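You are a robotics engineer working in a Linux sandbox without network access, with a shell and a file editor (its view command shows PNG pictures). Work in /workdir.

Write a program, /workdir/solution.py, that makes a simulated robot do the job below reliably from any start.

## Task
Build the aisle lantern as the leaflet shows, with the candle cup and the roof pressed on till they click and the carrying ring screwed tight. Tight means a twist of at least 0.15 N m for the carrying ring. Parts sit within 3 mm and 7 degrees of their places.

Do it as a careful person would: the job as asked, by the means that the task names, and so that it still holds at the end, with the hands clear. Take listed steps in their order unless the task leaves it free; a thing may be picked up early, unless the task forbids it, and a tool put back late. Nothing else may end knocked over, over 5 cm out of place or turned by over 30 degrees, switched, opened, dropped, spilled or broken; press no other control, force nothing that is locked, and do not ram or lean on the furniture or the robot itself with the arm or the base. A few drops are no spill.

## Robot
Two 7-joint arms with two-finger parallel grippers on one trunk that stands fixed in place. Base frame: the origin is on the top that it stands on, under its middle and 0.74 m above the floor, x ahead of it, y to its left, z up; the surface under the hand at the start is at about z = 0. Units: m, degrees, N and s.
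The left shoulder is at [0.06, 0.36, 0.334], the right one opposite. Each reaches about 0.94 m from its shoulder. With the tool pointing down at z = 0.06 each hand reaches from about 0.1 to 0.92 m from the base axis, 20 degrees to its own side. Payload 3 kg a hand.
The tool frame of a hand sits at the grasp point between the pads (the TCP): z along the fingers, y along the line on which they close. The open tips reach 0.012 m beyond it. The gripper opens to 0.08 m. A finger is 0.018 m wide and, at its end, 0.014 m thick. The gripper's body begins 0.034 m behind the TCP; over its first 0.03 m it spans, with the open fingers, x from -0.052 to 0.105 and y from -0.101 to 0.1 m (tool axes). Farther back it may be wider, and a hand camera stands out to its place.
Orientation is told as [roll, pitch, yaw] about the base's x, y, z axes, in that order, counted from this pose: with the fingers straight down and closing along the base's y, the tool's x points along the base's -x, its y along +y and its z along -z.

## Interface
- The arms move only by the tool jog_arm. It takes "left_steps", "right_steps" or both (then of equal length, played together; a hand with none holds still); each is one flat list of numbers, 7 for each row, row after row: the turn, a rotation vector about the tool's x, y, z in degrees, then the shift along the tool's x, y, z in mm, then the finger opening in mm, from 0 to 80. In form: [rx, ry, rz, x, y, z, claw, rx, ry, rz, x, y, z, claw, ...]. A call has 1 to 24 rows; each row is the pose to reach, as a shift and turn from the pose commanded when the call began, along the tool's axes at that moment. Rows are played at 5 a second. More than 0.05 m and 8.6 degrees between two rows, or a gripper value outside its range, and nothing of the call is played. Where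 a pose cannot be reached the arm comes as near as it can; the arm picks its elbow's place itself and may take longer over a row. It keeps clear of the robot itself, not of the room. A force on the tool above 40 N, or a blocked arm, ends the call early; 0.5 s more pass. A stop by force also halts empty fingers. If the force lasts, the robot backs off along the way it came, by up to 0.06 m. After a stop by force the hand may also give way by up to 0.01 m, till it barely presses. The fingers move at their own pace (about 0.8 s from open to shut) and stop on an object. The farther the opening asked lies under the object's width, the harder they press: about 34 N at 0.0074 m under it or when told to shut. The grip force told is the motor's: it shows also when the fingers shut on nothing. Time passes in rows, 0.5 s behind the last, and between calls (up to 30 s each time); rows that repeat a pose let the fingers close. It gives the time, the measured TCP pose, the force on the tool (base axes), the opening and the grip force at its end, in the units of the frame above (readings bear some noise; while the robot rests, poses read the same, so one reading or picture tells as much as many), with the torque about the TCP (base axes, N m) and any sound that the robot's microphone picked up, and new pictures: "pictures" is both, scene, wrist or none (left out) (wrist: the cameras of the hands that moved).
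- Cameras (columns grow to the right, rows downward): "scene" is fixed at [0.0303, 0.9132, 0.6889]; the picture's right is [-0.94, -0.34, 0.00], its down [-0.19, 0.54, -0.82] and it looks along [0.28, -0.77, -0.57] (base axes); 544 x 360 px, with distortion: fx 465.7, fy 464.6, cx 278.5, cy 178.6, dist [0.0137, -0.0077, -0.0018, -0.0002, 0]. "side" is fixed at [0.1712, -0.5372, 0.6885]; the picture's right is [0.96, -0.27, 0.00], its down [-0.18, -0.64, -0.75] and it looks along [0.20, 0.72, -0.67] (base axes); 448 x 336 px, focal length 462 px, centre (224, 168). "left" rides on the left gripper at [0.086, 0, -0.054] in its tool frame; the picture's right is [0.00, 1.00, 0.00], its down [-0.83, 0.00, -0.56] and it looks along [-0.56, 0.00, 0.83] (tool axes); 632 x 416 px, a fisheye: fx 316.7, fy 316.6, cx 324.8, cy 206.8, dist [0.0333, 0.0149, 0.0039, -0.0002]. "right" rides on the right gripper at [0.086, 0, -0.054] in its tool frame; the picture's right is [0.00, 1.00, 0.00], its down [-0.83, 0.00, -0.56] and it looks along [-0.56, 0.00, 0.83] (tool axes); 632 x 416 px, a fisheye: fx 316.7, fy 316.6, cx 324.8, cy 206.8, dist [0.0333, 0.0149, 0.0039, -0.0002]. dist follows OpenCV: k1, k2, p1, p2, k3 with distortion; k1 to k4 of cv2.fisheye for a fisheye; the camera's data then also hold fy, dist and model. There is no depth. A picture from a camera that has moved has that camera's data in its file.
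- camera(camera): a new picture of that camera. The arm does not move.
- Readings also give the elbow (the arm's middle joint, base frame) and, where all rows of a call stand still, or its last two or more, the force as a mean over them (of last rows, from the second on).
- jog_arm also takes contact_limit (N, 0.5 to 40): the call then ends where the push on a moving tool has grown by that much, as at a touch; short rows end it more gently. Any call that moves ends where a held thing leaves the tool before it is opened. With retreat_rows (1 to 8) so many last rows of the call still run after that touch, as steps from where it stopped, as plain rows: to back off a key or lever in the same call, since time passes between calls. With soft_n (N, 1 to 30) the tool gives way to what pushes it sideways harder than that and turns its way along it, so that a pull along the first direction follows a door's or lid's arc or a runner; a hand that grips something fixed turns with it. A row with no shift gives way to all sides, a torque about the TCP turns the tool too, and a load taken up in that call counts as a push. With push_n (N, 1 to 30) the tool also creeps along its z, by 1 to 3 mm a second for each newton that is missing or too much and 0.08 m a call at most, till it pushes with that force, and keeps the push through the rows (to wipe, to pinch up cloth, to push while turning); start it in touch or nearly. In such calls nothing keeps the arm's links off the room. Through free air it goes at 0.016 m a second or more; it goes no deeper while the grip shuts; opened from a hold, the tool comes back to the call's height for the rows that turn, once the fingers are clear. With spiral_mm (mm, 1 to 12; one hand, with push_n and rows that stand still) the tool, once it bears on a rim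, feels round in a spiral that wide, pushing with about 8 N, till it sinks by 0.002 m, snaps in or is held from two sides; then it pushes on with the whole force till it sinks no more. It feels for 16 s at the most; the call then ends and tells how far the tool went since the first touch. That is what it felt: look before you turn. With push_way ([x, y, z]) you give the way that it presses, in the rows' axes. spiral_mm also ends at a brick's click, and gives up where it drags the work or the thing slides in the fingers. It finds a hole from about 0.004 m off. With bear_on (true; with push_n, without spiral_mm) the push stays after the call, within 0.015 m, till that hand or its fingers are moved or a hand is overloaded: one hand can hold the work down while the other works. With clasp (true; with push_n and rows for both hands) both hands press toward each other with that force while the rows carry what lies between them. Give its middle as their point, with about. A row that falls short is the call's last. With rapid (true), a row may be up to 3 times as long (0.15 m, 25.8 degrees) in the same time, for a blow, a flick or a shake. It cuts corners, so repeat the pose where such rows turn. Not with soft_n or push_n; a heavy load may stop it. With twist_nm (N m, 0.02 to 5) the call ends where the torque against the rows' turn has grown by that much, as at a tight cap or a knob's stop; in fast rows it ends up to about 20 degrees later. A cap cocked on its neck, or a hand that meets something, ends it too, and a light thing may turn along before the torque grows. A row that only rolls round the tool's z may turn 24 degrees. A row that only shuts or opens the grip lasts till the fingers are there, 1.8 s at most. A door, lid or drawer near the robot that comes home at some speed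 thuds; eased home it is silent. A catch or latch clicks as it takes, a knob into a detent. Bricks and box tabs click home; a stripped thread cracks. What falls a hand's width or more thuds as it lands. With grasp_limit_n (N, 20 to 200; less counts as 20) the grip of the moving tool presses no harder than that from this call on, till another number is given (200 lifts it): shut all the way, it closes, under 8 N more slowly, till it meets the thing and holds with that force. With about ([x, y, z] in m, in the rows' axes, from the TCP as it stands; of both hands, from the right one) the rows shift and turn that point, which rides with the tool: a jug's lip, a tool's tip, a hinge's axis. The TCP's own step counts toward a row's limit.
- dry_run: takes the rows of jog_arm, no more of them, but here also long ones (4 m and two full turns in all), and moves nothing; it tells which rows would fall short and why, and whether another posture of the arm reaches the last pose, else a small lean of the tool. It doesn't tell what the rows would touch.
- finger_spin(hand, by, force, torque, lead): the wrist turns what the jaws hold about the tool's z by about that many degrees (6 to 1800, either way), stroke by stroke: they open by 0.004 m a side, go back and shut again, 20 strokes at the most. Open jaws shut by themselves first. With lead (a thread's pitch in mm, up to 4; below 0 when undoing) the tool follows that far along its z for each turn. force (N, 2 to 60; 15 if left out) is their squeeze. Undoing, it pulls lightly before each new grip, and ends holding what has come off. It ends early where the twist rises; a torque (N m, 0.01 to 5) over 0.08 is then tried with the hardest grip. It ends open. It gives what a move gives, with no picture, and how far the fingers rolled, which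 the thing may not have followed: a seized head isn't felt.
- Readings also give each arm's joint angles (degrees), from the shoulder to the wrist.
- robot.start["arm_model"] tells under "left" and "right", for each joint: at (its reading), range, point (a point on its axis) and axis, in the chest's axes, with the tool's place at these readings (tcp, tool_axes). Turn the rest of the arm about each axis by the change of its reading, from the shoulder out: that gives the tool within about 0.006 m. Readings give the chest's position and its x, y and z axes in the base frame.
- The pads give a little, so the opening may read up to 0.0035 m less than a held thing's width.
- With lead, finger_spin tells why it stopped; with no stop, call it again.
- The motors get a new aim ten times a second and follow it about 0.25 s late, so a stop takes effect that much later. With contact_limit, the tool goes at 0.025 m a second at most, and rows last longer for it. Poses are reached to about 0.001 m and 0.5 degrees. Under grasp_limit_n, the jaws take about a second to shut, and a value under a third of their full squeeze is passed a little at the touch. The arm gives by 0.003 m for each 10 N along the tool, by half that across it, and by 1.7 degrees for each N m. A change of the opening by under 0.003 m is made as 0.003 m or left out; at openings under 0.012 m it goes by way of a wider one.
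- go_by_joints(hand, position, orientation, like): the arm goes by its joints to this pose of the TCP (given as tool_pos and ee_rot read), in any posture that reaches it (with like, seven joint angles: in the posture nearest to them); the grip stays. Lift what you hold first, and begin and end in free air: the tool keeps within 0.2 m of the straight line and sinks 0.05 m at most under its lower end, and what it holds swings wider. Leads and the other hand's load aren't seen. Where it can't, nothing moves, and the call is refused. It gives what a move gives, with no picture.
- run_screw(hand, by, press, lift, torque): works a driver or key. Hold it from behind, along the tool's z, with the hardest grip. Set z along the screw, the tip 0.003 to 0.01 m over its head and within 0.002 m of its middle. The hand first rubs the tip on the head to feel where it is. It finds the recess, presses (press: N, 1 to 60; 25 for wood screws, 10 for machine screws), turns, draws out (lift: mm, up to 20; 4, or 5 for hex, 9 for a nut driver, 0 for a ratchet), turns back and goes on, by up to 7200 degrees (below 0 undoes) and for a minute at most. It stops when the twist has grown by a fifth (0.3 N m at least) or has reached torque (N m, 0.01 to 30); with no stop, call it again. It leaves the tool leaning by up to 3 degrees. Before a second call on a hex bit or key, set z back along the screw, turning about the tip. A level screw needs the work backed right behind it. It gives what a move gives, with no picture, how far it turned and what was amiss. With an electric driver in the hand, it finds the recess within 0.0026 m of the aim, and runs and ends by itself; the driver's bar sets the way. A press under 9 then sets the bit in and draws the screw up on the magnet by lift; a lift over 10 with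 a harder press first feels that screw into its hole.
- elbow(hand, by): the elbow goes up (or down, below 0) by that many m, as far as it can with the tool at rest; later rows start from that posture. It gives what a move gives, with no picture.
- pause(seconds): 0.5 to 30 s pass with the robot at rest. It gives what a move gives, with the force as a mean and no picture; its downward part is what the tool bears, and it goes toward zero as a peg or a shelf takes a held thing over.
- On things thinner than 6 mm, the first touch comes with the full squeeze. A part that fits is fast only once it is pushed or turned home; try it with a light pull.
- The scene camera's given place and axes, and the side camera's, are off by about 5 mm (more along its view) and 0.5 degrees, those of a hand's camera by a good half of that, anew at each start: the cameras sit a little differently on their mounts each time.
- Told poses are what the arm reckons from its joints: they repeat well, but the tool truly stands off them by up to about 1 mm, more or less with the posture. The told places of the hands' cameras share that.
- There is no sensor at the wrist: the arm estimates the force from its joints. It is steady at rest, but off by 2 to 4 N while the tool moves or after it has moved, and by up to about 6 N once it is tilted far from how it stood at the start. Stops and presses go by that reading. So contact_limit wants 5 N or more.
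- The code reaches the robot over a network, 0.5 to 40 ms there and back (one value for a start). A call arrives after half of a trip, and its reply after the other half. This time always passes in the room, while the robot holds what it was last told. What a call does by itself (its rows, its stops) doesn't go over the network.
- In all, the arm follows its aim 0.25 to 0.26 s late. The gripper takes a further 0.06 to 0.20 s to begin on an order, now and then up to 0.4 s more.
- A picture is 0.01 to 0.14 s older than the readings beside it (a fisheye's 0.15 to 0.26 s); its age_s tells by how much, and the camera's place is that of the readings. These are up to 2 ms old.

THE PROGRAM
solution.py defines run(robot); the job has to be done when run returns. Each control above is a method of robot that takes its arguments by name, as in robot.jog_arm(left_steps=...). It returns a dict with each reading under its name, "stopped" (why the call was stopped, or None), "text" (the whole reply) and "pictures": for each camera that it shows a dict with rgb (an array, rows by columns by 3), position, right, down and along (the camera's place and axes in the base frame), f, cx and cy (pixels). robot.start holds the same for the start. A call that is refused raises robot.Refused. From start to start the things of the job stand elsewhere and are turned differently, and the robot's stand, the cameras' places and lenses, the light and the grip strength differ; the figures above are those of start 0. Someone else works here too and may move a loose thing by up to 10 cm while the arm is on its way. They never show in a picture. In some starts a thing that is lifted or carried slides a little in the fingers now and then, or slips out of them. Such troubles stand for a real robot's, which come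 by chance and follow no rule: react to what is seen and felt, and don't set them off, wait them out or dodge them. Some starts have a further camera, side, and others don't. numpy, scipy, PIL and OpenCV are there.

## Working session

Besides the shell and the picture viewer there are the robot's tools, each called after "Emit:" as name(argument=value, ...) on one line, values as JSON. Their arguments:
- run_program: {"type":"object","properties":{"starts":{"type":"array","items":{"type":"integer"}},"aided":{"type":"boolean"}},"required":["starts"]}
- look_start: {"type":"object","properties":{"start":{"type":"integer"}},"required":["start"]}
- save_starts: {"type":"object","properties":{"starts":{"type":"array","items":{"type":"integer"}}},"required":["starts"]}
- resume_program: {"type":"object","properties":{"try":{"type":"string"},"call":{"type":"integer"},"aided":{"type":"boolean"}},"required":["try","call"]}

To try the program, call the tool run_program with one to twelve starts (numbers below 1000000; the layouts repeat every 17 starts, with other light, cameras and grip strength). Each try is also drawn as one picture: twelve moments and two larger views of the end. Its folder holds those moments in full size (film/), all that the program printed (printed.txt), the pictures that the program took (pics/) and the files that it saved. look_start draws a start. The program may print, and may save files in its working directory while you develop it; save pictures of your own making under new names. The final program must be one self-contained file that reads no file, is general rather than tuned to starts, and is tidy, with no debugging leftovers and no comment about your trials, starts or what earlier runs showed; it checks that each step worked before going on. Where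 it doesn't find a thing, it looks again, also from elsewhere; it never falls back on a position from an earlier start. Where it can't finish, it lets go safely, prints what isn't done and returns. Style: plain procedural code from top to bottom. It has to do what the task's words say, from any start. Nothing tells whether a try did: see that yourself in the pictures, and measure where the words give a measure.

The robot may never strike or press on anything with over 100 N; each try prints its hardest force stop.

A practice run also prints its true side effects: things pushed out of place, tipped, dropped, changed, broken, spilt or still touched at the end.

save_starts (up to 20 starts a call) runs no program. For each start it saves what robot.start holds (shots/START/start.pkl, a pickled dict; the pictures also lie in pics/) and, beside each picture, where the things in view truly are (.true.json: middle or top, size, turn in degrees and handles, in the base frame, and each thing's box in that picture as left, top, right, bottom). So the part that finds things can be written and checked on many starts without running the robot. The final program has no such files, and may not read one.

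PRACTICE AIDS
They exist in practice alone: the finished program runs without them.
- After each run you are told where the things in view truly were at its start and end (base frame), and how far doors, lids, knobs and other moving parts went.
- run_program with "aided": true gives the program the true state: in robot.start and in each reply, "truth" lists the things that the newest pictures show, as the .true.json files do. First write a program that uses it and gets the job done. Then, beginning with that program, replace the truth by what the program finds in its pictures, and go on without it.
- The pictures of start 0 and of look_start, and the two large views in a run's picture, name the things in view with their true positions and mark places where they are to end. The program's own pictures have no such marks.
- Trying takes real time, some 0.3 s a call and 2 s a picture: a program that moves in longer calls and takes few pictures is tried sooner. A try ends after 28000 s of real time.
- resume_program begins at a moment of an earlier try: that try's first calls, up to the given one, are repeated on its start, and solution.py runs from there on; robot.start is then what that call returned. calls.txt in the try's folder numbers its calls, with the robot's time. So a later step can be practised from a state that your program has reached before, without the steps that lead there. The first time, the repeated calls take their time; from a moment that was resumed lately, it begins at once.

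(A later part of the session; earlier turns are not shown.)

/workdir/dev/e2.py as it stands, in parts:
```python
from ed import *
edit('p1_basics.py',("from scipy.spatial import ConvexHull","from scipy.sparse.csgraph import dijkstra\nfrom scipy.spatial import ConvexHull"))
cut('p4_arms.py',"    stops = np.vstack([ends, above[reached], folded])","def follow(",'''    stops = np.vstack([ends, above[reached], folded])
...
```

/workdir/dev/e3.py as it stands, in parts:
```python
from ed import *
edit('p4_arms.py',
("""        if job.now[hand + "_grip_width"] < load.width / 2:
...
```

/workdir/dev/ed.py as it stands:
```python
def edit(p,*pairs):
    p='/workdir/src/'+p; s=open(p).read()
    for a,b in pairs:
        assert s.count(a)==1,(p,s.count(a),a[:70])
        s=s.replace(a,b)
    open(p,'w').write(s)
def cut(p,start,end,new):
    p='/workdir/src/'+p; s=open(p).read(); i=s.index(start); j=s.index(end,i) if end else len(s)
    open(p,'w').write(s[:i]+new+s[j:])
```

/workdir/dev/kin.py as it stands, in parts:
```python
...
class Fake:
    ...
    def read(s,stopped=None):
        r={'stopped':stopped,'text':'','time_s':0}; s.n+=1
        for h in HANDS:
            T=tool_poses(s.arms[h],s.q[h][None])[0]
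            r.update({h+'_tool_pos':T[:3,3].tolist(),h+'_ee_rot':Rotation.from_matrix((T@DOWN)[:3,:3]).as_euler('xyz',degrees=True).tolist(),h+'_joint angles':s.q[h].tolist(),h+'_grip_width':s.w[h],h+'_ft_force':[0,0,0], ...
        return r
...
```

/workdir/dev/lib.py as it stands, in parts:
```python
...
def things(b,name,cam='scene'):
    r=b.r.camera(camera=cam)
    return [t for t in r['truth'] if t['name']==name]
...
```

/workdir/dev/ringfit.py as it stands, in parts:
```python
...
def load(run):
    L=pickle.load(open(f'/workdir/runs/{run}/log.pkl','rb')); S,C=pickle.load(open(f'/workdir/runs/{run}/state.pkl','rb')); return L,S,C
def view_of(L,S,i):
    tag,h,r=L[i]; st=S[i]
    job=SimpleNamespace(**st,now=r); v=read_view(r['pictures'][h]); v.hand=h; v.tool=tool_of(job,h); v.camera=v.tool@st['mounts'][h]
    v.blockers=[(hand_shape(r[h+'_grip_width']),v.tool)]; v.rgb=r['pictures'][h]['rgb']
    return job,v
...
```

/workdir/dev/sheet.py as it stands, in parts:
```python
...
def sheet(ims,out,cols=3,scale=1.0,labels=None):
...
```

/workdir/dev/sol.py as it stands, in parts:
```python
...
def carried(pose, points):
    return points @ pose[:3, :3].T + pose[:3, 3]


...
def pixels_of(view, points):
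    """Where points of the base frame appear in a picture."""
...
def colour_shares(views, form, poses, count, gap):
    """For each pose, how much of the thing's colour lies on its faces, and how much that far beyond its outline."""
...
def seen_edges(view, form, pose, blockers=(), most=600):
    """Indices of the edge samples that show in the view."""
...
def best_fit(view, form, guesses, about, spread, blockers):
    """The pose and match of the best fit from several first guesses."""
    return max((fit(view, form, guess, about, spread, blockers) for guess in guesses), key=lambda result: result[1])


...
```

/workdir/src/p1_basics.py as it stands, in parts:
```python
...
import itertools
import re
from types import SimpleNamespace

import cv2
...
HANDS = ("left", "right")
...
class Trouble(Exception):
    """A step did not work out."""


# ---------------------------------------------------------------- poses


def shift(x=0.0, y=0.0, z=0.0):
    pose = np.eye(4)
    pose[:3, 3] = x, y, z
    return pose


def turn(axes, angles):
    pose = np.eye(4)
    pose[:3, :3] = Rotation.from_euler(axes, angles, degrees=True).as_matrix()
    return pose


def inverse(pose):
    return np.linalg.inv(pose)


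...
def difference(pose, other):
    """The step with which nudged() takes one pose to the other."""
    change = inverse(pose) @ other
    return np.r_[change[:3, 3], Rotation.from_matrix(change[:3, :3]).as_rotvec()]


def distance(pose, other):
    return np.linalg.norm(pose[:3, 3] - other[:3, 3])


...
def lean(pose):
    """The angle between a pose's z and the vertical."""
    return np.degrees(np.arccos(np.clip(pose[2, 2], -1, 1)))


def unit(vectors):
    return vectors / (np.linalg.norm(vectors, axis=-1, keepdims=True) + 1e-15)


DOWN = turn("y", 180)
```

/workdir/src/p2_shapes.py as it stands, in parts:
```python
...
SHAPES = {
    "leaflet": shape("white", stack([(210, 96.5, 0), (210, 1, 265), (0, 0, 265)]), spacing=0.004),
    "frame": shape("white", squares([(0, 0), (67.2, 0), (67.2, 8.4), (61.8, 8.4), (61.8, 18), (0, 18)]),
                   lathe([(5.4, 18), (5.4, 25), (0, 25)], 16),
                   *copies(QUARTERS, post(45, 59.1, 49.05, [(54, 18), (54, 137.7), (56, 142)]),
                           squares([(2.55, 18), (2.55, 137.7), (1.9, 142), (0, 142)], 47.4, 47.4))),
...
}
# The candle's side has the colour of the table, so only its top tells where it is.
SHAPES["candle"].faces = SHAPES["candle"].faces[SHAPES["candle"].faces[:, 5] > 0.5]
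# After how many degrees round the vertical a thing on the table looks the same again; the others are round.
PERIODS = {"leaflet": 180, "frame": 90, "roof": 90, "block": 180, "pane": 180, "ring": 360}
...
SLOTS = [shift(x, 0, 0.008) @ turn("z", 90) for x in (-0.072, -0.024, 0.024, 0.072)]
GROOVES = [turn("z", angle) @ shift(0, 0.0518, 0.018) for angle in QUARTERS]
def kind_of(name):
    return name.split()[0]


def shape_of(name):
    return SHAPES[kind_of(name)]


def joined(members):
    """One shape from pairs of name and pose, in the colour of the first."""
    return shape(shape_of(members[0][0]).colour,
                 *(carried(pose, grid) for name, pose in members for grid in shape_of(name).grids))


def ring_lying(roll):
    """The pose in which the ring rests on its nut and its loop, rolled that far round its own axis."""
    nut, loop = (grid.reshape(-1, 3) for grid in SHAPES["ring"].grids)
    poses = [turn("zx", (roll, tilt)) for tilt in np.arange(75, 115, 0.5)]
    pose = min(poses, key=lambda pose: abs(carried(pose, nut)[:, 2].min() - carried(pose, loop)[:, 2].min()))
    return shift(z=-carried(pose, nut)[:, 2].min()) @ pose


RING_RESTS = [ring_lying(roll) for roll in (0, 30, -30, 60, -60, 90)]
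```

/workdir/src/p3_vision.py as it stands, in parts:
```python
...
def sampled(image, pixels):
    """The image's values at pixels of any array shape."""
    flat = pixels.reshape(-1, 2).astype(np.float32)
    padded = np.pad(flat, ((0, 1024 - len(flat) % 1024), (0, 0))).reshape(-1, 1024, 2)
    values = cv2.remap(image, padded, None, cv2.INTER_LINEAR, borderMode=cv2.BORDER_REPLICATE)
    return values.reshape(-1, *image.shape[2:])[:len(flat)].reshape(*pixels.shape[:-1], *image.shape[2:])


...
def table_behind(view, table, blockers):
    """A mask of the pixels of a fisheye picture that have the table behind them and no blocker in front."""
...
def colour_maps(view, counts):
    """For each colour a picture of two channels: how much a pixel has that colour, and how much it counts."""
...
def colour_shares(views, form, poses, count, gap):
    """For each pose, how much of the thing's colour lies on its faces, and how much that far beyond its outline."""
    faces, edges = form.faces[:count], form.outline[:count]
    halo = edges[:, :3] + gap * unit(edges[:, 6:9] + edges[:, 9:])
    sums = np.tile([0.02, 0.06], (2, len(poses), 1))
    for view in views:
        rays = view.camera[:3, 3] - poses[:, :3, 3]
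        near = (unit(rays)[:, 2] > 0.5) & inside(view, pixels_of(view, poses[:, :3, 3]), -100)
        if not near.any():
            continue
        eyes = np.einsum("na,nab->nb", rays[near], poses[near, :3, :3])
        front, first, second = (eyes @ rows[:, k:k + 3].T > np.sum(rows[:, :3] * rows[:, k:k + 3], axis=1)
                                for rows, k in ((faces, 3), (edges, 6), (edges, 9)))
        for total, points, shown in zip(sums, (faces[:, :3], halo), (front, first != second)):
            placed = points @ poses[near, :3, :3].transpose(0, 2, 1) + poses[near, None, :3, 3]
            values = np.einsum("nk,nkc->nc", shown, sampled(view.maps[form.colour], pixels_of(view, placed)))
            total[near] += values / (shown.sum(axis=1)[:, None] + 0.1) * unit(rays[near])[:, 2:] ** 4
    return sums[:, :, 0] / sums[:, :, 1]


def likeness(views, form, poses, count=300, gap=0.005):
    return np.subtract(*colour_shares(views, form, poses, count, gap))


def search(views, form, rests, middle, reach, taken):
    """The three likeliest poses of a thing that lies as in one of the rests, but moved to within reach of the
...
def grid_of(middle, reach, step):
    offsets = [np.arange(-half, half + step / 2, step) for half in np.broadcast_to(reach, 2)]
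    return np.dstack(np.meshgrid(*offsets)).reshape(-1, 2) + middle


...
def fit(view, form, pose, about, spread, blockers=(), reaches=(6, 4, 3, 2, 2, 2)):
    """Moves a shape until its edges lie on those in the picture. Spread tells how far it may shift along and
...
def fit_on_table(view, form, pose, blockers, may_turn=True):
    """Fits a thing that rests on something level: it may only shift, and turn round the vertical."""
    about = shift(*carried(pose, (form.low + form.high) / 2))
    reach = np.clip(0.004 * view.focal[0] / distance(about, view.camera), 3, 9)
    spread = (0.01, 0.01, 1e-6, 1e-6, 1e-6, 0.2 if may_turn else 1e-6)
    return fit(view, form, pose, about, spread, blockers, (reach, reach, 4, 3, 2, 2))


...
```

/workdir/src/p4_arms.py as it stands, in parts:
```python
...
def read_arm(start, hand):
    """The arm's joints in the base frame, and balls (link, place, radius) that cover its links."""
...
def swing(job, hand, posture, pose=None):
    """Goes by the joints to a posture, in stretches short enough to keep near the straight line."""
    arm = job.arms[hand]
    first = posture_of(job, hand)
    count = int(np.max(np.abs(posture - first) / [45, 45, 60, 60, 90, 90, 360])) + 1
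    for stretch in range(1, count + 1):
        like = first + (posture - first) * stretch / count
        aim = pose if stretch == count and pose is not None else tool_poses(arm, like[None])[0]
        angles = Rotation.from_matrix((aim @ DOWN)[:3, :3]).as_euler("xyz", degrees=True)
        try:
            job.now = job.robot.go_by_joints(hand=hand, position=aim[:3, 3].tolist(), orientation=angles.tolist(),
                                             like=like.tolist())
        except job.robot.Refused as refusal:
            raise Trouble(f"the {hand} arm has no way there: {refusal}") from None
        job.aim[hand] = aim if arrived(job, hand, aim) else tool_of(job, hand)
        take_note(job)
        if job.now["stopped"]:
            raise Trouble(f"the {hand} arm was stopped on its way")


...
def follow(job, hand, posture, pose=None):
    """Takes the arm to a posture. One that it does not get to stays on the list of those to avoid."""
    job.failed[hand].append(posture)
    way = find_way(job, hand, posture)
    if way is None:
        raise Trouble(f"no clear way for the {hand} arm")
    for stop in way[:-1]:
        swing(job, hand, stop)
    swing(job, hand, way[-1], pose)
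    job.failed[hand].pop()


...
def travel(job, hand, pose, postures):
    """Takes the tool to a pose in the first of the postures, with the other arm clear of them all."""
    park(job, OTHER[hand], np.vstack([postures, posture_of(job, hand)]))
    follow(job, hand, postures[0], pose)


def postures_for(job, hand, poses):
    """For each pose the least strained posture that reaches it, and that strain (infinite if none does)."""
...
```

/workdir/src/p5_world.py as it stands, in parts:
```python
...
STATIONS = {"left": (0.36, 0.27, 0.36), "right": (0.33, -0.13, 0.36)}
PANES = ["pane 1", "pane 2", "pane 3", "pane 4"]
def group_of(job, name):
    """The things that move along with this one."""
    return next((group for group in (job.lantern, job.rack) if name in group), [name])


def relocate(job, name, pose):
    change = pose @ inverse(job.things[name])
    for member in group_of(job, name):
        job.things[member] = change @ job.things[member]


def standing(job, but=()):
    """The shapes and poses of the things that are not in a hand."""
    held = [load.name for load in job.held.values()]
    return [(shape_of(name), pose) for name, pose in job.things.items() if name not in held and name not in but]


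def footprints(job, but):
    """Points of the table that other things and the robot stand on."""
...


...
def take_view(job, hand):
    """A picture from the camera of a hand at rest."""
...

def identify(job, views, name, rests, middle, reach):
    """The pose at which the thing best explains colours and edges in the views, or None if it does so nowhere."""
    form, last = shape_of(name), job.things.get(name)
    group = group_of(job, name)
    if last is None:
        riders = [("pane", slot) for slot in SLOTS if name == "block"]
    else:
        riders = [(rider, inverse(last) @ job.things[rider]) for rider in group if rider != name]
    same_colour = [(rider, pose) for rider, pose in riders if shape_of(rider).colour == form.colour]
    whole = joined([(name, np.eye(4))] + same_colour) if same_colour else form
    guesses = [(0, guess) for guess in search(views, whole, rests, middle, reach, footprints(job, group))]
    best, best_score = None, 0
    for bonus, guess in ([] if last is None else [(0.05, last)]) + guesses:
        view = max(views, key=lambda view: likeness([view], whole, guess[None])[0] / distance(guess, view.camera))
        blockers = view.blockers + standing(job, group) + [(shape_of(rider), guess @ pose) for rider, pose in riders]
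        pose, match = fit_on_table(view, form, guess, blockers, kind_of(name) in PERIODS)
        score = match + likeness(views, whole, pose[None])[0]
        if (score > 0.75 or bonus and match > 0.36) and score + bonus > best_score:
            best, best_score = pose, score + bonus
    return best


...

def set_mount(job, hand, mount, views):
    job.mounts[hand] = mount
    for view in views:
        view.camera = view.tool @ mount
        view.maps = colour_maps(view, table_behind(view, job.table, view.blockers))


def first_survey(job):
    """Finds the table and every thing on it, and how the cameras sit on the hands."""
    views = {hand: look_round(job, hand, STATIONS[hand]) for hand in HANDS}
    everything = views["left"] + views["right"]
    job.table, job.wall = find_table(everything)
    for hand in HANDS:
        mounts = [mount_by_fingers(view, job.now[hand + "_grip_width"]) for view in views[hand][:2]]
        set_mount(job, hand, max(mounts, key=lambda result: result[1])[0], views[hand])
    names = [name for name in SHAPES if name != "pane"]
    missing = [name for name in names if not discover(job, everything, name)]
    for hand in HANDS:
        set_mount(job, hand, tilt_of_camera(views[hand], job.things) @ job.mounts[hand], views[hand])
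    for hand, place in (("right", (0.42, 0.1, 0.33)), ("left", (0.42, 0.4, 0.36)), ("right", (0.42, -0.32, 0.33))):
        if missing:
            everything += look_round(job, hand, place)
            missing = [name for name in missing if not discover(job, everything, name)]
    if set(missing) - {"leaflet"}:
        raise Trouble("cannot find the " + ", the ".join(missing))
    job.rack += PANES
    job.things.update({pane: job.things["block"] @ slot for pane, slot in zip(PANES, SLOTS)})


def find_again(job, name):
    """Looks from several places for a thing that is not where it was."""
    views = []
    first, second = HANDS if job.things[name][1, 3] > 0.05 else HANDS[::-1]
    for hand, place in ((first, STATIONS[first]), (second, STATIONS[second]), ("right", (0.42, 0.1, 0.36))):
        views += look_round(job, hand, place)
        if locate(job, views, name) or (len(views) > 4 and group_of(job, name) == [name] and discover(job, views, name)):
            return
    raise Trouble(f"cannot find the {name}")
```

```bash
cd /workdir; for r in $(grep -l "no way there" runs/025*/trace.txt); do echo $r; d=$(basename $(dirname $r)); cd dev; python3 - <<EOF
import pickle,numpy as np
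S,C=pickle.load(open('/workdir/runs/$d/state.pkl','rb'))
for tag,n,k,r in C[-4:]:
    if n=='go_by_joints': print('  ',k['hand'],np.round(k['position'],2),np.round(k['orientation']),np.round(k['like']),r[k['hand']+'_joint angles'])
r=[c[3] for c in C if 'left_joint angles' in c[3]][-1]; print('   L',r['left_joint angles'],'R',r['right_joint angles'])
EOF
cd ..; grep -B12 "no way there" $r | grep "line" | tail -3 | cut -c1-100; done; tail -3 runs/025_start35/calls.txt | cut -c1-400
```

```text
runs/025_start36/trace.txt
   right [0.22 0.28 0.3 ] [ 0. -0. 76.] [76. 20.  0. 96.  0. 64.  0.] [78.4, 20.4, -2.6, 95.8, 1.2, 63.7, -0.9]
   L [38.1, -15.4, 3.3, 45.5, 1.9, 149.7, 87.2] R [78.4, 20.4, -2.6, 95.8, 1.2, 63.7, -0.9]
  File "/workdir/dev/sol.py", line 1035, in look_round
  File "/workdir/dev/sol.py", line 845, in follow
  File "/workdir/dev/sol.py", line 792, in swing
runs/025_start37/trace.txt
   right [0.21 0.3  0.32] [ -0. -18. 135.] [ 59.  19.  16. 100.  13.  54. -67.] [58.2, 18.7, 17.7, 99.7, 12.4, 53.8, -66.9]
   L [37.4, -15.4, 3.7, 45.5, 1.9, 149.7, 87.3] R [58.2, 18.7, 17.7, 99.7, 12.4, 53.8, -66.9]
  File "/workdir/dev/sol.py", line 871, in travel
  File "/workdir/dev/sol.py", line 845, in follow
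  File "/workdir/dev/sol.py", line 792, in swing
runs/025_start42/trace.txt
   right [0.45 0.28 0.24] [ -30.   -3. -101.] [  50.   69.    3.   23.   22.  103. -204.] [46.9, 70.5, 20.1, 22.0, 7.0, 103.0, -201.4]
   L [11.9, -15.0, 1.6, 45.0, 0.7, 150.0, 88.2] R [46.9, 70.5, 20.1, 22.0, 7.0, 103.0, -201.4]
  File "/workdir/dev/sol.py", line 871, in travel
  File "/workdir/dev/sol.py", line 845, in follow
  File "/workdir/dev/sol.py", line 792, in swing
runs/025_start43/trace.txt
   left [0.16 0.18 0.83] [-0.  0. 26.] [ 60. -15.   0.  45.   0. 150.  86.] [59.3, -15.0, 0.4, 45.1, 0.1, 150.1, 85.9]
   right [0.37 0.17 0.3 ] [  8. -10. 110.] [ 50.  14.   6. 106.  13.  61. -61.] [49.5, 13.9, 6.9, 106.1, 12.7, 61.6, -61.3]
   L [59.2, -14.9, 0.4, 45.1, 0.3, 150.1, 85.9] R [49.5, 13.9, 6.9, 106.1, 12.7, 61.6, -61.3]
  File "/workdir/dev/sol.py", line 871, in travel
  File "/workdir/dev/sol.py", line 845, in follow
  File "/workdir/dev/sol.py", line 792, in swing
runs/025_start49/trace.txt
   right [0.16 0.24 0.3 ] [  0.   0. -99.] [  81.   13.    0.  107.   -0.   60. -180.] [79.4, 12.4, 1.4, 107.3, -0.5, 60.3, -179.6]
   right [0.31 0.24 0.37] [ 11.   2. -87.] [  69.   12.    1.   99.  -10.   63. -199.] [66.5, 12.5, 3.8, 98.9, -11.1, 63.4, -198.3]
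   L [58.4, -15.1, 0.9, 45.2, 0.2, 149.9, 88.6] R [66.5, 12.5, 3.8, 98.9, -11.1, 63.4, -198.3]
  File "/workdir/dev/sol.py", line 1035, in look_round
  File "/workdir/dev/sol.py", line 845, in follow
  File "/workdir/dev/sol.py", line 792, in swing
runs/025_start54/trace.txt
   right [0.36 0.28 0.24] [-13. -10. 150.] [ 48.  27.  17. 101.   3.  39. -89.] [47.2, 26.9, 18.1, 101.1, 1.6, 39.3, -87.9]
   L [44.8, -14.7, 0.1, 44.6, 0.0, 150.3, 89.8] R [47.2, 26.9, 18.1, 101.1, 1.6, 39.3, -87.9]
  File "/workdir/dev/sol.py", line 871, in travel
  File "/workdir/dev/sol.py", line 845, in follow
  File "/workdir/dev/sol.py", line 792, in swing
89 170.8 s jog_arm
90 172.0 s jog_arm
91 174.0 s pause
```

```bash
cd /workdir/dev; cat > slips.py <<'EOF'
import glob,pickle,numpy as np,sys,os
for d in sorted(glob.glob('/workdir/runs/0*')):
    if len(sys.argv)>1 and os.path.basename(d)[:3]<sys.argv[1]: continue
    try: S,C=pickle.load(open(d+'/state.pkl','rb'))
    except Exception: continue
    g={}; ng=0
    for i,(tag,n,k,r) in enumerate(C):
        if 'grasp_limit_n' in k:
            h='left' if 'left_steps' in k else 'right'; g[h]=(r['time_s'],np.array(r[h+'_tool_pos']),i,tag); ng+=1
        if 'left the tool' in (r.get('stopped') or ''):
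            h=k.get('hand') or ('left' if 'left_steps' in k else 'right')
            if h in g: print(os.path.basename(d),g[h][3],'|',tag,n[:3],'calls',i-g[h][2],'dt',round(r['time_s']-g[h][0],1),'d',np.round(np.array(r[h+'_tool_pos'])-g[h][1],2))
EOF
python3 slips.py
```

```text
023_start7 take pane 2 | pane 2 jog calls 1 dt 1.7 d [-0.    0.    0.11]
024_start19 take hood | hood jog calls 1 dt 1.5 d [-0.    0.    0.07]
024_start20 take pane 4 | pane 4 jog calls 1 dt 1.2 d [-0.    0.    0.06]
024_start23 take roof | put roof jog calls 9 dt 12.5 d [ 0.14 -0.54  0.12]
024_start23 take roof | roof jog calls 1 dt 2.1 d [-0.    0.    0.14]
024_start23 take ring | put ring go_ calls 4 dt 6.8 d [0.37 0.07 0.14]
024_start23 take ring |  jog calls 1 dt 1.4 d [ 0.   -0.    0.08]
024_start26 take candle | candle jog calls 1 dt 1.7 d [ 0.  -0.   0.1]
024_start27 take cup | cup jog calls 1 dt 1.2 d [ 0.   -0.    0.06]
024_start27 take roof | roof jog calls 1 dt 2.2 d [-0.   -0.    0.14]
024_start33 take roof | put roof jog calls 9 dt 13.8 d [-0.09 -0.39  0.08]
024_start33 take ring |  jog calls 1 dt 1.4 d [0.   0.   0.08]
025_start35 take pane 3 | pane 3 jog calls 1 dt 1.2 d [-0.   -0.    0.06]
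025_start41 take pane 1 | pane 1 jog calls 1 dt 1.1 d [0.   0.   0.06]
025_start46 take pane 2 | pane 2 jog calls 1 dt 1.2 d [0.   0.   0.06]
```

```bash
cd /workdir; grep -h "DROP" runs/025*/trace.txt | grep -v "back in slot" | cut -c1-220; cat dev/sheet.py; python3 - <<'EOF'
import json
t=json.load(open('/workdir/shots/0/pics/000_scene.true.json'))
for x in t['things']: print({k:v for k,v in x.items() if k not in('box',)})
EOF
```

```text
DROP cup 7 0 pics 25 [0.444 0.169] [([0.444, 0.169, 0.024], 180.0, 0)]
DROP cup 7 40 pics 31 [0.445 0.169] [([0.495, 0.214, 0.021], 94.0, 80)]
DROP candle 5 0 pics 37 [0.215 0.272] [([0.217, 0.278, 0.026], -42.0, 0)]
DROP pane 2 4 pics 22 in block [ 0.004 -0.003  0.084] yaw -90 tilt 27 [0.028, 0.139]
DROP candle 6 0 pics 28 [0.473 0.051] [([0.508, 0.044, 0.028], 53.0, 60)]
DROP cup 7 0 pics 35 [0.312 0.38 ] [([0.309, 0.38, 0.024], 56.0, 0)]
DROP pane 4 4 pics 26 in block [0.12  0.114 0.002] yaw -5 tilt 90 [0.0, 0.003]
DROP candle 6 0 pics 32 [0.236 0.281] [([0.236, 0.281, 0.026], -180.0, 0)]
DROP candle 5 40 pics 38 [0.236 0.281] [([0.262, 0.286, 0.026], 179.0, 0)]
DROP candle 3 50 pics 44 [0.262 0.286] [([0.249, 0.293, 0.026], 179.0, 0)]
DROP candle 5 60 pics 50 [0.249 0.293] [([0.274, 0.298, 0.026], 179.0, 0)]
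DROP pane 1 5 pics 20 in block [-0.045 -0.003  0.084] yaw -90 tilt 27 [0.028, 0.139]
DROP cup 4 0 pics 26 [0.468 0.13 ] [([0.466, 0.132, 0.024], -72.0, 0)]
DROP cup 6 40 pics 32 [0.466 0.132] [([0.42, 0.01, 0.021], -160.0, 80)]
DROP candle 5 0 pics 38 [0.333 0.432] []
DROP candle 6 0 pics 36 [0.402 0.112] [([0.444, 0.085, 0.018], -123.0, 90)]
DROP cup 6 0 pics 42 [0.222 0.193] [([0.221, 0.226, 0.021], 177.0, 80)]
DROP pane 1 3 pics 14 in block [-0.044 -0.001  0.084] yaw -89 tilt 27 [0.028, 0.139]
DROP cup 5 0 pics 20 [0.506 0.134] [([0.504, 0.134, 0.024], 3.0, 0)]
DROP cup 5 40 pics 26 [0.506 0.133] [([0.533, 0.169, 0.021], -63.0, 77)]
DROP candle 6 0 pics 32 [0.318 0.339] [([0.371, 0.341, 0.018], 92.0, 90)]
import sys,pickle,cv2,numpy as np
def sheet(ims,out,cols=3,scale=1.0,labels=None):
    ims=[cv2.resize(i,None,fx=scale,fy=scale,interpolation=cv2.INTER_CUBIC if scale>=1 else cv2.INTER_AREA) for i in ims]
    H=max(i.shape[0] for i in ims);W=max(i.shape[1] for i in ims)
    rows=(len(ims)+cols-1)//cols
    S=np.zeros((H*rows,W*cols,3),np.uint8)
    for k,i in enumerate(ims):
        y,x=k//cols*H,k%cols*W
        S[y:y+i.shape[0],x:x+i.shape[1]]=i
        cv2.putText(S,str(labels[k] if labels else k),(x+5,y+20),0,0.6,(0,255,0),2)
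    cv2.imwrite(out,S)
if __name__=='__main__':
    L=pickle.load(open(sys.argv[1],'rb'))
    idx=eval(sys.argv[2]) if len(sys.argv)>2 and sys.argv[2]!='all' else range(len(L))
    cols=int(sys.argv[3]) if len(sys.argv)>3 else 3
    sc=float(sys.argv[4]) if len(sys.argv)>4 else 1
    crop=eval(sys.argv[5]) if len(sys.argv)>5 else None
    ims=[L[i][2]['pictures'][L[i][1]]['rgb'][...,::-1] for i in idx]
    if crop: ims=[i[crop[1]:crop[3],crop[0]:crop[2]] for i in ims]
    sheet(ims,'/workdir/view/s.png',cols,sc,[f'{i} {L[i][0]}' for i in idx])
{'name': 'lantern frame', 'centre': [0.179, 0.191, 0.072], 'size': [0.134, 0.134, 0.143], 'yaw': -88.0, 'tilt': 0, 'foot_top_z': [0.0, 0.143]}
{'name': 'votive candle', 'centre': [0.295, 0.24, 0.026], 'size': [0.036, 0.036, 0.052], 'yaw': 149.0, 'tilt': 0, 'foot_top_z': [0.0, 0.052]}
{'name': 'lantern pane', 'centre': [0.379, 0.02, 0.07], 'size': [0.097, 0.003, 0.123], 'yaw': -6.0, 'tilt': 2, 'foot_top_z': [0.008, 0.131]}
{'name': 'lantern pane', 'centre': [0.374, -0.024, 0.07], 'size': [0.097, 0.003, 0.123], 'yaw': -6.0, 'tilt': 2, 'foot_top_z': [0.008, 0.131]}
{'name': 'lantern pane', 'centre': [0.368, -0.075, 0.07], 'size': [0.097, 0.003, 0.123], 'yaw': -6.0, 'tilt': 2, 'foot_top_z': [0.008, 0.131]}
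{'name': 'lantern pane', 'centre': [0.363, -0.119, 0.07], 'size': [0.097, 0.003, 0.123], 'yaw': -6.0, 'tilt': 2, 'foot_top_z': [0.008, 0.131]}
{'name': 'chimney hood', 'centre': [0.523, -0.002, 0.006], 'size': [0.054, 0.054, 0.012], 'yaw': -123.0, 'tilt': 0, 'foot_top_z': [0.0, 0.012]}
{'name': 'candle cup', 'centre': [0.436, 0.133, 0.024], 'size': [0.045, 0.045, 0.048], 'yaw': 61.0, 'tilt': 0, 'foot_top_z': [0.0, 0.048]}
{'name': 'lantern roof', 'centre': [0.338, 0.445, 0.046], 'size': [0.126, 0.126, 0.092], 'yaw': -97.0, 'tilt': 0, 'foot_top_z': [0.0, 0.092]}
{'name': 'carrying ring', 'centre': [0.21, -0.006, 0.01], 'size': [0.038, 0.028, 0.055], 'yaw': 56.0, 'tilt': 107, 'foot_top_z': [-0.011, 0.032]}
{'name': 'leaflet', 'centre': [0.615, 0.392, 0.133], 'size': [0.42, 0.193, 0.265], 'yaw': -86.0, 'tilt': 0, 'foot_top_z': [0.0, 0.265]}
{'name': 'pane block', 'centre': [0.371, -0.049, 0.016], 'size': [0.192, 0.08, 0.032], 'yaw': -96.0, 'tilt': 0, 'foot_top_z': [0.0, 0.032]}
```

```bash
cd /workdir/dev; export OMP_NUM_THREADS=1; python3 - <<'EOF'
from ringfit import *
from sheet import sheet
ims=[];labs=[]
for run,idx in (('025_start37',(22,24)),('025_start44',(20,21)),('025_start48',(15,16)),('025_start43',(26,28))):
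    L,S,C=load(run)
    for i in idx:
        job,v=view_of(L,S,i); c=carried(job.things['block'],np.array([0,0,0.06]))
        p=pixels_of(v,c).astype(int); r=140; im=np.pad(v.rgb[...,::-1],((300,300),(300,300),(0,0))); p=np.clip(p+300,r,[932-r,716-r])
        ims.append(im[p[1]-r:p[1]+r,p[0]-r:p[0]+r]); labs.append(f'{run[-2:]}/{i}')
sheet(ims,'/workdir/view/s.png',4,1.3,labs)
EOF
```

```text
(no output)
```

View /workdir/view/s.png

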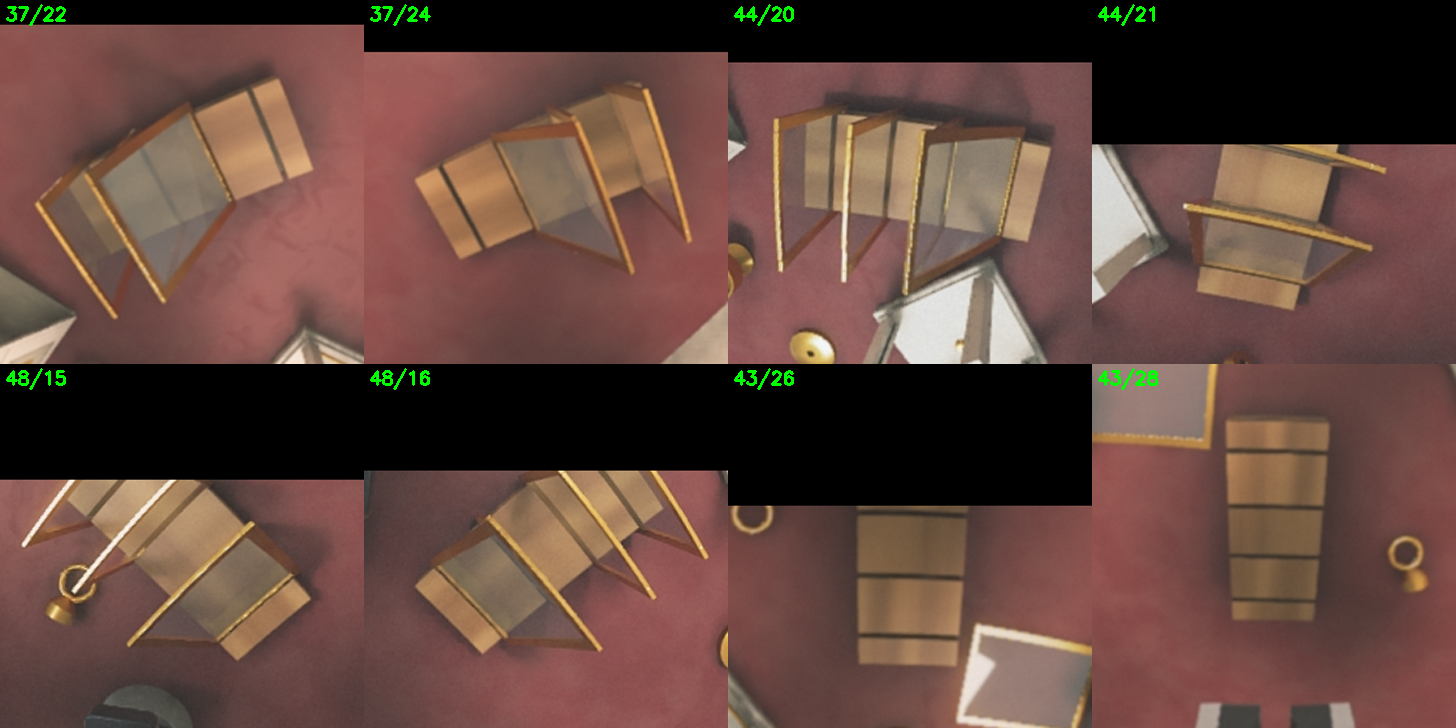

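```bash
cd /workdir/dev; cat ed.py; cp -r ../src ../src_bak_2300; python3 - <<'EOF'
from ed import *
edit('p1_basics.py',('''    """A step did not work out."""
''','''    """A step did not work out."""


class NoWay(Trouble):
    """An arm cannot get to a posture."""
'''),('''def unit(vectors):''','''def lies(pose):
    return lean(pose) > 45


def unit(vectors):'''))
edit('p2_shapes.py',('''# The candle's side has the colour of the table, so only its top tells where it is.
SHAPES["candle"].faces = SHAPES["candle"].faces[SHAPES["candle"].faces[:, 5] > 0.5]
''',''),('''RING_RESTS = [ring_lying(roll) for roll in (0, 30, -30, 60, -60, 90)]''',
'''# How things lie on their sides.
LYING = {"ring": [ring_lying(roll) for roll in (0, 30, -30, 60, -60, 90)],
         "candle": [shift(z=0.018) @ turn("y", 90)], "cup": [shift(z=0.018) @ turn("y", 80)]}'''))
edit('p3_vision.py',('''    faces, edges = form.faces[:count], form.outline[:count]
''','''    # An upright face of the candle has the colour of the table, so only those that look up tell where it is.
    telling = (form.colour != "pink") | (form.faces[:, 3:] @ poses[0, 2, :3] > 0.6)
    faces, edges = form.faces[telling][:count], form.outline[:count]
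'''))
edit('p4_arms.py',('raise Trouble(f"the {hand} arm has no way there: {refusal}")','raise NoWay(f"the {hand} arm has no way there: {refusal}")'),
('raise Trouble(f"no clear way for the {hand} arm")','raise NoWay(f"no clear way for the {hand} arm")'))
cut('p5_world.py','def identify(','def set_mount(','''def wick_up(views, pose, last):
    """The pose of a lying candle, turned end for end if its wick shows at the other end."""
    wick = np.array([(0, y, z) for y in np.arange(-2, 2.1, 0.5) for z in np.arange(50, 54.1, 0.5)]) / 1000

    def merit(way):
        seen = [sampled(view.maps["white"], pixels_of(view, carried(way, wick)))[:, 0].max() for view in views]
        return sum(seen) + 0.1 * way[:3, 2] @ last[:3, 2]

    return max(pose, pose @ shift(z=0.0492) @ turn("x", 180), key=merit)


def identify(job, views, name, rests, middle, reach):
    """The pose at which the thing best explains colours and edges in the views, or None if it does so nowhere."""
    form, last = shape_of(name), job.things.get(name)
    group = group_of(job, name)
    if last is None:
        riders = [("pane", slot) for slot in SLOTS if name == "block"]
    else:
        riders = [(rider, inverse(last) @ job.things[rider]) for rider in group if rider != name]
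    same_colour = [(rider, pose) for rider, pose in riders if shape_of(rider).colour == form.colour]
    whole = joined([(name, np.eye(4))] + same_colour) if same_colour else form
    guesses = [(0, guess) for turns in rests for guess in search(views, whole, turns, middle, reach, footprints(job, group))]
    best, best_score = None, 0
    for bonus, guess in ([] if last is None else [(0.05, last)]) + guesses:
        view = max(views, key=lambda view: likeness([view], whole, guess[None])[0] / distance(guess, view.camera))
        blockers = view.blockers + standing(job, group) + [(shape_of(rider), guess @ pose) for rider, pose in riders]
        pose, match = fit_on_table(view, form, guess, blockers, kind_of(name) in PERIODS or lies(guess))
        score = match + likeness(views, whole, pose[None])[0]
        if (score > 0.75 or bonus and match > 0.36) and score + bonus > best_score:
            best, best_score = pose, score + bonus
    return wick_up(views, best, last) if name == "candle" and best is not None and lies(best) else best


def rests_of(job, name):
    """The poses in which a thing may be met on the table: a list of those upright and a list of those lying."""
    upright = [turn("z", angle) for angle in range(0, PERIODS.get(name, 1), 15)]
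    lying = [turn("z", angle) @ rest for rest in LYING.get(name, []) for angle in range(0, 360, 30)]
    if name == "ring":
        return [lying]
    return [upright, lying] if lying and name in job.dropped else [upright]


def locate(job, views, name):
    """Looks for a thing round the place where it was last. Returns whether it was found."""
    last = job.things[name]
    middle = carried(last, (shape_of(name).low + shape_of(name).high) / 2)[:2]
    rests = rests_of(job, name)
    if name in ("frame", "roof", "block"):
        rests = [[turn("z", angle) @ last for angle in (0, -12, 12, -24, 24, -36, 36)]]
    pose = identify(job, views, name, rests, middle, 0.12)
    if pose is not None:
        relocate(job, name, pose)
    return pose is not None


def discover(job, views, name):
    """Looks for a thing all over the table. Returns whether it was found."""
    pose = identify(job, views, name, rests_of(job, name), (0.38, 0.05), (0.38, 0.6))
    if pose is not None:
        job.things[name] = pose
    return pose is not None


def look_round(job, hand, place):
    """Up to four views from a place over the table, with the wrist rolled on by a quarter turn each time."""
    arm = job.arms[hand]
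    postures, costs = postures_for(job, hand, (shift(*place) @ DOWN)[None])
    postures = np.repeat(postures, 4, axis=0)
    postures[:, 6] = (arm.low[6] + arm.high[6]) / 2 + np.array([-135, -45, 45, 135])
    views = []
    for index in range(4 if np.isfinite(costs[0]) else 0):
        with suppress(NoWay):
            travel(job, hand, None, np.roll(postures, -index, axis=0))
            views.append(take_view(job, hand))
    return views


''')
edit('p1_basics.py',('import re\n','import re\nfrom contextlib import suppress\n'))
edit('p5_world.py',('''    everything = views["left"] + views["right"]
''','''    if not all(views.values()):
        raise Trouble("the hands cannot get over the table")
    everything = views["left"] + views["right"]
'''))
s=open('/workdir/src/p5_world.py').read()
s=s[:s.index('def find_again(')]+'''def outlooks(job, name):
    """Yields more and more views: from over the place where a thing was last, then from all over the table."""
    places = grid_of((0.38, 0.05), (0.14, 0.36), 0.02)
    places = places[cdist(places, [arm.points[0, :2] for arm in job.arms.values()]).min(axis=1) > 0.31]
    nearest = places[np.argmin(np.linalg.norm(places - job.things[name][:2, 3], axis=1))]
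    first, second = HANDS if nearest[1] > 0.05 else HANDS[::-1]
    views = []
    for hand, place in ((first, (*nearest, 0.33)), (second, STATIONS[second]), (first, STATIONS[first]),
                        ("right", (0.42, 0.1, 0.36))):
        views = views + look_round(job, hand, place)
        if views:
            yield views


def find_again(job, name):
    """Looks from several places for a thing that is not where it was."""
    for views in outlooks(job, name):
        if locate(job, views, name) or (len(views) > 4 and group_of(job, name) == [name] and discover(job, views, name)):
            return
    raise Trouble(f"cannot find the {name}")


def sight_pane(job, views, name, guess):
    """The pose near a guess at which a pane best fits the views, and how well it does."""
    spread = (0.004, 0.0005, 0.0005, 0.025, 0.005, 0.005)
    fits = sorted((fit(view, SHAPES["pane"], guess, guess, spread, view.blockers + standing(job, [name]))
                   for view in views), key=lambda result: -result[1])
    return fits[0][0], np.mean([match for _, match in fits[:3]])


def find_pane(job, name):
    """Finds a fallen pane in a free slot, leaning from there on its neighbour, or in a free groove."""
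    for views in outlooks(job, name):
        locate(job, views, "block")
        guesses = [(job.rack, slot @ tipped) for slot in vacant(job, "block", SLOTS)
                   for tipped in (np.eye(4), shift(z=0.021) @ turn("x", 27), shift(z=0.021) @ turn("x", -27))]
        guesses += [(job.lantern, groove) for groove in vacant(job, "frame", GROOVES)]
        sightings = [(*sight_pane(job, views, name, guess), group, guess) for group, guess in guesses]
        pose, match, group, guess = max(sightings, key=lambda sighting: sighting[1])
        if match > 0.4:
            job.things[name] = guess @ shift(difference(guess, pose)[0])
            group.append(name)
            return
    raise Trouble(f"cannot find the {name}")
'''
s=s.replace('''def relocate(job''','''def vacant(job, holder, places):
    """The poses of those places in the block or the frame in which no pane stands."""
    panes = [job.things[name] for name in group_of(job, holder) if name in PANES]
    poses = [job.things[holder] @ place for place in places]
    return [pose for pose in poses if all(distance(pose, pane) > 0.03 for pane in panes)]


def relocate(job''')
open('/workdir/src/p5_world.py','w').write(s)
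EOF
python3 build.py; cat > t_pane.py <<'EOF'
from ringfit import *
def views_at(run,idx):
    L,S,C=load(run); st=pickle.load(open(f'/workdir/shots/{int(run.split("start")[1])%17}/start.pkl','rb'))
    vs=[]
    for i in idx:
        job,v=view_of(L,S,i); v.maps=colour_maps(v,table_behind(v,job.table,v.blockers)); vs.append(v)
    job.arms={h:read_arm(st,h) for h in HANDS}; job.dropped=set()
    return job,vs,L
if __name__=='__main__':
  for run,idx,name in (('025_start37',range(22,26),'pane 2'),('025_start44',range(20,24),'pane 1'),('025_start48',range(14,18),'pane 1'),('025_start43',range(26,30),'pane 4'),('025_start36',range(31,35),'pane 1'),('025_start45',range(36,40),'pane 2')):
    job,views,L=views_at(run,idx)
    if name in job.rack: job.rack.remove(name)
    b=job.things['block']; print(run,locate(job,views,'block'),np.round(difference(b,job.things['block']),4))
    for slot in vacant(job,'block',SLOTS):
        print('  ',np.round((inverse(job.things['block'])@slot)[0,3],3),[ (lambda r:(round(r[1],2),round(difference(slot@t,r[0])[0]*1000,1)))(sight_pane(job,views,name,slot@t)) for t in (np.eye(4), shift(z=0.021) @ turn("x", 27), shift(z=0.021) @ turn("x", -27))])
    print('   grooves',[round(sight_pane(job,views,name,g)[1],2) for g in vacant(job,'frame',GROOVES)])
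    print('   others',[round(sight_pane(job,views,p,job.things[p])[1],2) for p in job.rack[1:]+job.lantern[1:]])
EOF
export OMP_NUM_THREADS=1; python3 t_pane.py 2>&1 | sed 's/np.float64//g'
```

```text
def edit(p,*pairs):
    p='/workdir/src/'+p; s=open(p).read()
    for a,b in pairs:
        assert s.count(a)==1,(p,s.count(a),a[:70])
        s=s.replace(a,b)
    open(p,'w').write(s)
def cut(p,start,end,new):
    p='/workdir/src/'+p; s=open(p).read(); i=s.index(start); j=s.index(end,i) if end else len(s)
    open(p,'w').write(s[:i]+new+s[j:])
1829 lines
025_start37 True [ 0.0002 -0.0001 -0.      0.     -0.      0.0023]
   -0.072 [((0.12), (0.6)), ((0.14), (1.2)), ((0.17), (-1.2))]
   -0.024 [((0.17), (-2.6)), ((0.62), (-1.7)), ((0.21), (-1.6))]
   grooves [(0.35), (0.22), (0.22)]
   others [(0.36), (0.62), (0.69)]
025_start44 True [-0.0001  0.0001  0.      0.      0.     -0.0005]
   -0.072 [((0.25), (-4.6)), ((0.66), (-3.1)), ((0.15), (1.2))]
   grooves [(0.31), (0.36), (0.28), (0.27)]
   others [(0.35), (0.66), (0.56)]
025_start48 True [-0.0007  0.0002  0.      0.      0.     -0.0012]
   -0.072 [((0.2), (-0.4)), ((0.73), (-1.6)), ((0.16), (-2.5))]
   grooves [(0.16), (0.18), (0.24), (0.27)]
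   others [(0.53), (0.53), (0.64)]
025_start43 True [-0.     -0.0001  0.     -0.      0.      0.0025]
   -0.072 [((0.06), (2.1)), ((0.22), (1.7)), ((0.1), (1.6))]
   -0.024 [((0.19), (0.1)), ((0.23), (-0.7)), ((0.19), (-1.7))]
   0.024 [((0.05), (0.1)), ((0.17), (-1.2)), ((0.17), (1.7))]
   0.072 [((0.37), (-0.0)), ((0.13), (0.2)), ((0.16), (2.8))]
   grooves [(0.16)]
   others [(0.61), (0.55), (0.59)]
025_start36 True [-0.0002 -0.0006  0.      0.      0.     -0.0018]
   -0.072 [((0.62), (-1.4)), ((0.46), (0.8)), ((0.26), (-0.5))]
   grooves [(0.33), (0.2), (0.28), (0.33)]
   others [(0.65), (0.58), (0.56)]
025_start45 True [-0.0017  0.001  -0.     -0.      0.     -0.0039]
   -0.072 [((0.09), (-4.1)), ((0.29), (-0.7)), ((0.07), (0.6))]
   -0.024 [((0.38), (0.8)), ((0.51), (0.1)), ((0.11), (-3.1))]
   grooves [(0.32), (0.37), (0.25)]
   others [(0.53), (0.47), (0.7)]
```

```bash
cd /workdir/dev; cat > t_pane2.py <<'EOF'
from t_pane import *
def sight(job,views,name,guess):
    out=[]
    for view in views:
        gs=[guess@turn('x',t) for t in (0,-2,2)]
        pose,m=best_fit(view,SHAPES['pane'],gs,guess,(0.003,0.0005,0.0005,0.015,0.005,0.005),view.blockers+standing(job,[name]))
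        n=len(seen_edges(view,SHAPES['pane'],pose,view.blockers+standing(job,[name])))
        f=SHAPES['pane'].edges; pts=carried(pose,SHAPES['pane'].faces[:,:3]); 
        a,b=colour_shares([view],SHAPES['pane'],pose[None],300,0.004)
        out.append(f'{m:.2f}/{n}/{a[0]:.1f}-{b[0]:.1f}')
    return ' '.join(out)
for run,idx,name in (('025_start37',range(22,26),'pane 2'),('025_start48',range(14,18),'pane 1'),('025_start43',range(26,30),'pane 4'),('025_start36',range(31,35),'pane 1'),('025_start45',range(36,40),'pane 2')):
    job,views,L=views_at(run,idx)
    if name in job.rack: job.rack.remove(name)
    b=job.things['block']; print(run,locate(job,views,'block'),[round(distance(v.camera,b),2) for v in views])
    for slot in vacant(job,'block',SLOTS)[-1:]:
        for t in (np.eye(4), shift(z=0.021) @ turn("x", 27), shift(z=0.021) @ turn("x", -27)): print('   ',sight(job,views,name,slot@t))
    for g in vacant(job,'frame',GROOVES)[:2]: print('   groove',sight(job,views,name,g))
    for p in job.rack[1:2]+job.lantern[1:2]: print('   other ',sight(job,views,p,job.things[p]))
EOF
export OMP_NUM_THREADS=1; python3 t_pane2.py 2>&1 | sed 's/np.float64//g'; grep DROP ../runs/025_start45/trace.txt
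```

```text
025_start37 True [(0.37), (0.36), (0.36), (0.37)]
    0.11/219/0.5-0.4 0.21/369/0.5-0.4 0.20/256/0.6-0.3 0.27/282/0.6-0.2
    0.61/388/0.9-0.3 0.65/336/0.7-0.2 0.63/379/0.9-0.5 0.58/371/0.9-0.2
    0.20/490/0.4-0.3 0.19/428/0.3-0.2 0.15/490/0.3-0.2 0.33/428/0.4-0.2
   groove 0.35/164/0.3-0.3 0.37/294/0.2-0.2 0.00/0/0.3-0.3 0.58/101/0.2-0.3
   groove 0.28/254/0.3-0.3 0.39/305/0.4-0.3 0.00/0/0.3-0.3 0.00/10/0.3-0.3
   other  0.40/337/0.5-0.4 0.62/247/0.7-0.3 0.39/196/0.6-0.4 0.32/326/0.4-0.4
   other  0.66/273/0.7-0.2 0.63/263/0.6-0.3 0.00/0/0.3-0.3 0.77/41/0.4-0.3
025_start48 True [(0.39), (0.36), (0.36), (0.39)]
    0.13/277/0.5-0.5 0.21/313/0.3-0.2 0.21/324/0.4-0.2 0.29/318/0.6-0.2
    0.70/386/0.9-0.3 0.65/382/0.8-0.2 0.72/376/0.8-0.3 0.77/375/0.9-0.3
    0.18/490/0.2-0.2 0.15/490/0.1-0.2 0.12/491/0.1-0.2 0.18/458/0.2-0.2
   groove 0.22/307/0.1-0.1 0.00/0/0.3-0.3 0.00/0/0.3-0.3 0.28/299/0.1-0.1
   groove 0.29/231/0.1-0.1 0.00/0/0.3-0.3 0.00/0/0.3-0.3 0.26/293/0.1-0.1
   other  0.39/340/0.4-0.4 0.79/263/0.9-0.7 0.31/168/0.4-0.4 0.50/344/0.5-0.4
025_start43 True [(0.36), (0.37), (0.39), (0.37)]
    0.12/323/0.4-0.3 0.55/102/0.6-0.5 0.11/376/0.3-0.3 0.44/102/0.4-0.4
    0.09/385/0.4-0.2 0.13/392/0.4-0.3 0.21/287/0.4-0.3 0.07/392/0.3-0.2
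    0.24/429/0.4-0.3 0.19/490/0.5-0.5 0.12/428/0.3-0.3 0.15/490/0.5-0.4
   groove 0.32/209/0.2-0.3 0.00/0/0.3-0.3 0.05/44/0.1-0.1 0.30/195/0.2-0.2
   other  0.59/163/0.6-0.3 0.00/0/0.3-0.3 0.64/190/0.5-0.7 0.64/78/0.4-0.2
025_start36 True [(0.44), (0.5), (0.46), (0.4)]
    0.58/149/0.4-0.3 0.63/203/0.5-0.3 0.66/262/0.6-0.1 0.00/0/0.3-0.3
    0.27/265/0.3-0.3 0.45/253/0.5-0.3 0.67/306/0.6-0.2 0.00/0/0.3-0.3
    0.28/108/0.3-0.3 0.21/184/0.3-0.3 0.32/364/0.3-0.2 0.00/0/0.3-0.3
   groove 0.37/186/0.1-0.1 0.36/208/0.0-0.0 0.00/0/0.3-0.3 0.31/258/0.0-0.0
   groove 0.33/330/0.1-0.1 0.43/316/0.1-0.1 0.00/0/0.3-0.3 0.00/5/0.1-0.1
   other  0.65/255/0.6-0.3 0.67/290/0.6-0.2 0.64/296/0.6-0.2 0.00/0/0.3-0.3
025_start45 True [(0.39), (0.45), (0.45), (0.39)]
    0.00/0/0.3-0.3 0.56/292/0.6-0.3 0.60/418/0.7-0.3 0.00/0/0.3-0.3
    0.36/19/0.6-0.3 0.50/262/0.7-0.3 0.40/400/0.5-0.6 0.72/39/0.7-0.2
    0.00/0/0.3-0.3 0.21/380/0.3-0.3 0.12/473/0.2-0.3 0.00/0/0.3-0.3
   groove 0.60/192/0.1-0.1 0.31/230/0.0-0.0 0.11/57/0.0-0.1 0.40/49/0.3-0.1
   groove 0.27/339/0.1-0.3 0.45/227/0.1-0.1 0.46/129/0.1-0.1 0.00/0/0.3-0.3
   other  0.59/87/0.7-0.2 0.50/352/0.5-0.4 0.56/411/0.7-0.3 0.62/143/0.6-0.2
   other  0.67/334/0.4-0.0 0.64/281/0.5-0.0 0.71/328/0.4-0.0 0.77/59/0.4-0.1
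DROP back in slot 5
DROP back in slot 4
DROP back in slot 4
DROP back in slot 4
DROP back in slot 4
DROP candle 6 0 pics 36 [0.402 0.112] [([0.444, 0.085, 0.018], -123.0, 90)]
DROP cup 6 0 pics 42 [0.222 0.193] [([0.221, 0.226, 0.021], 177.0, 80)]
```

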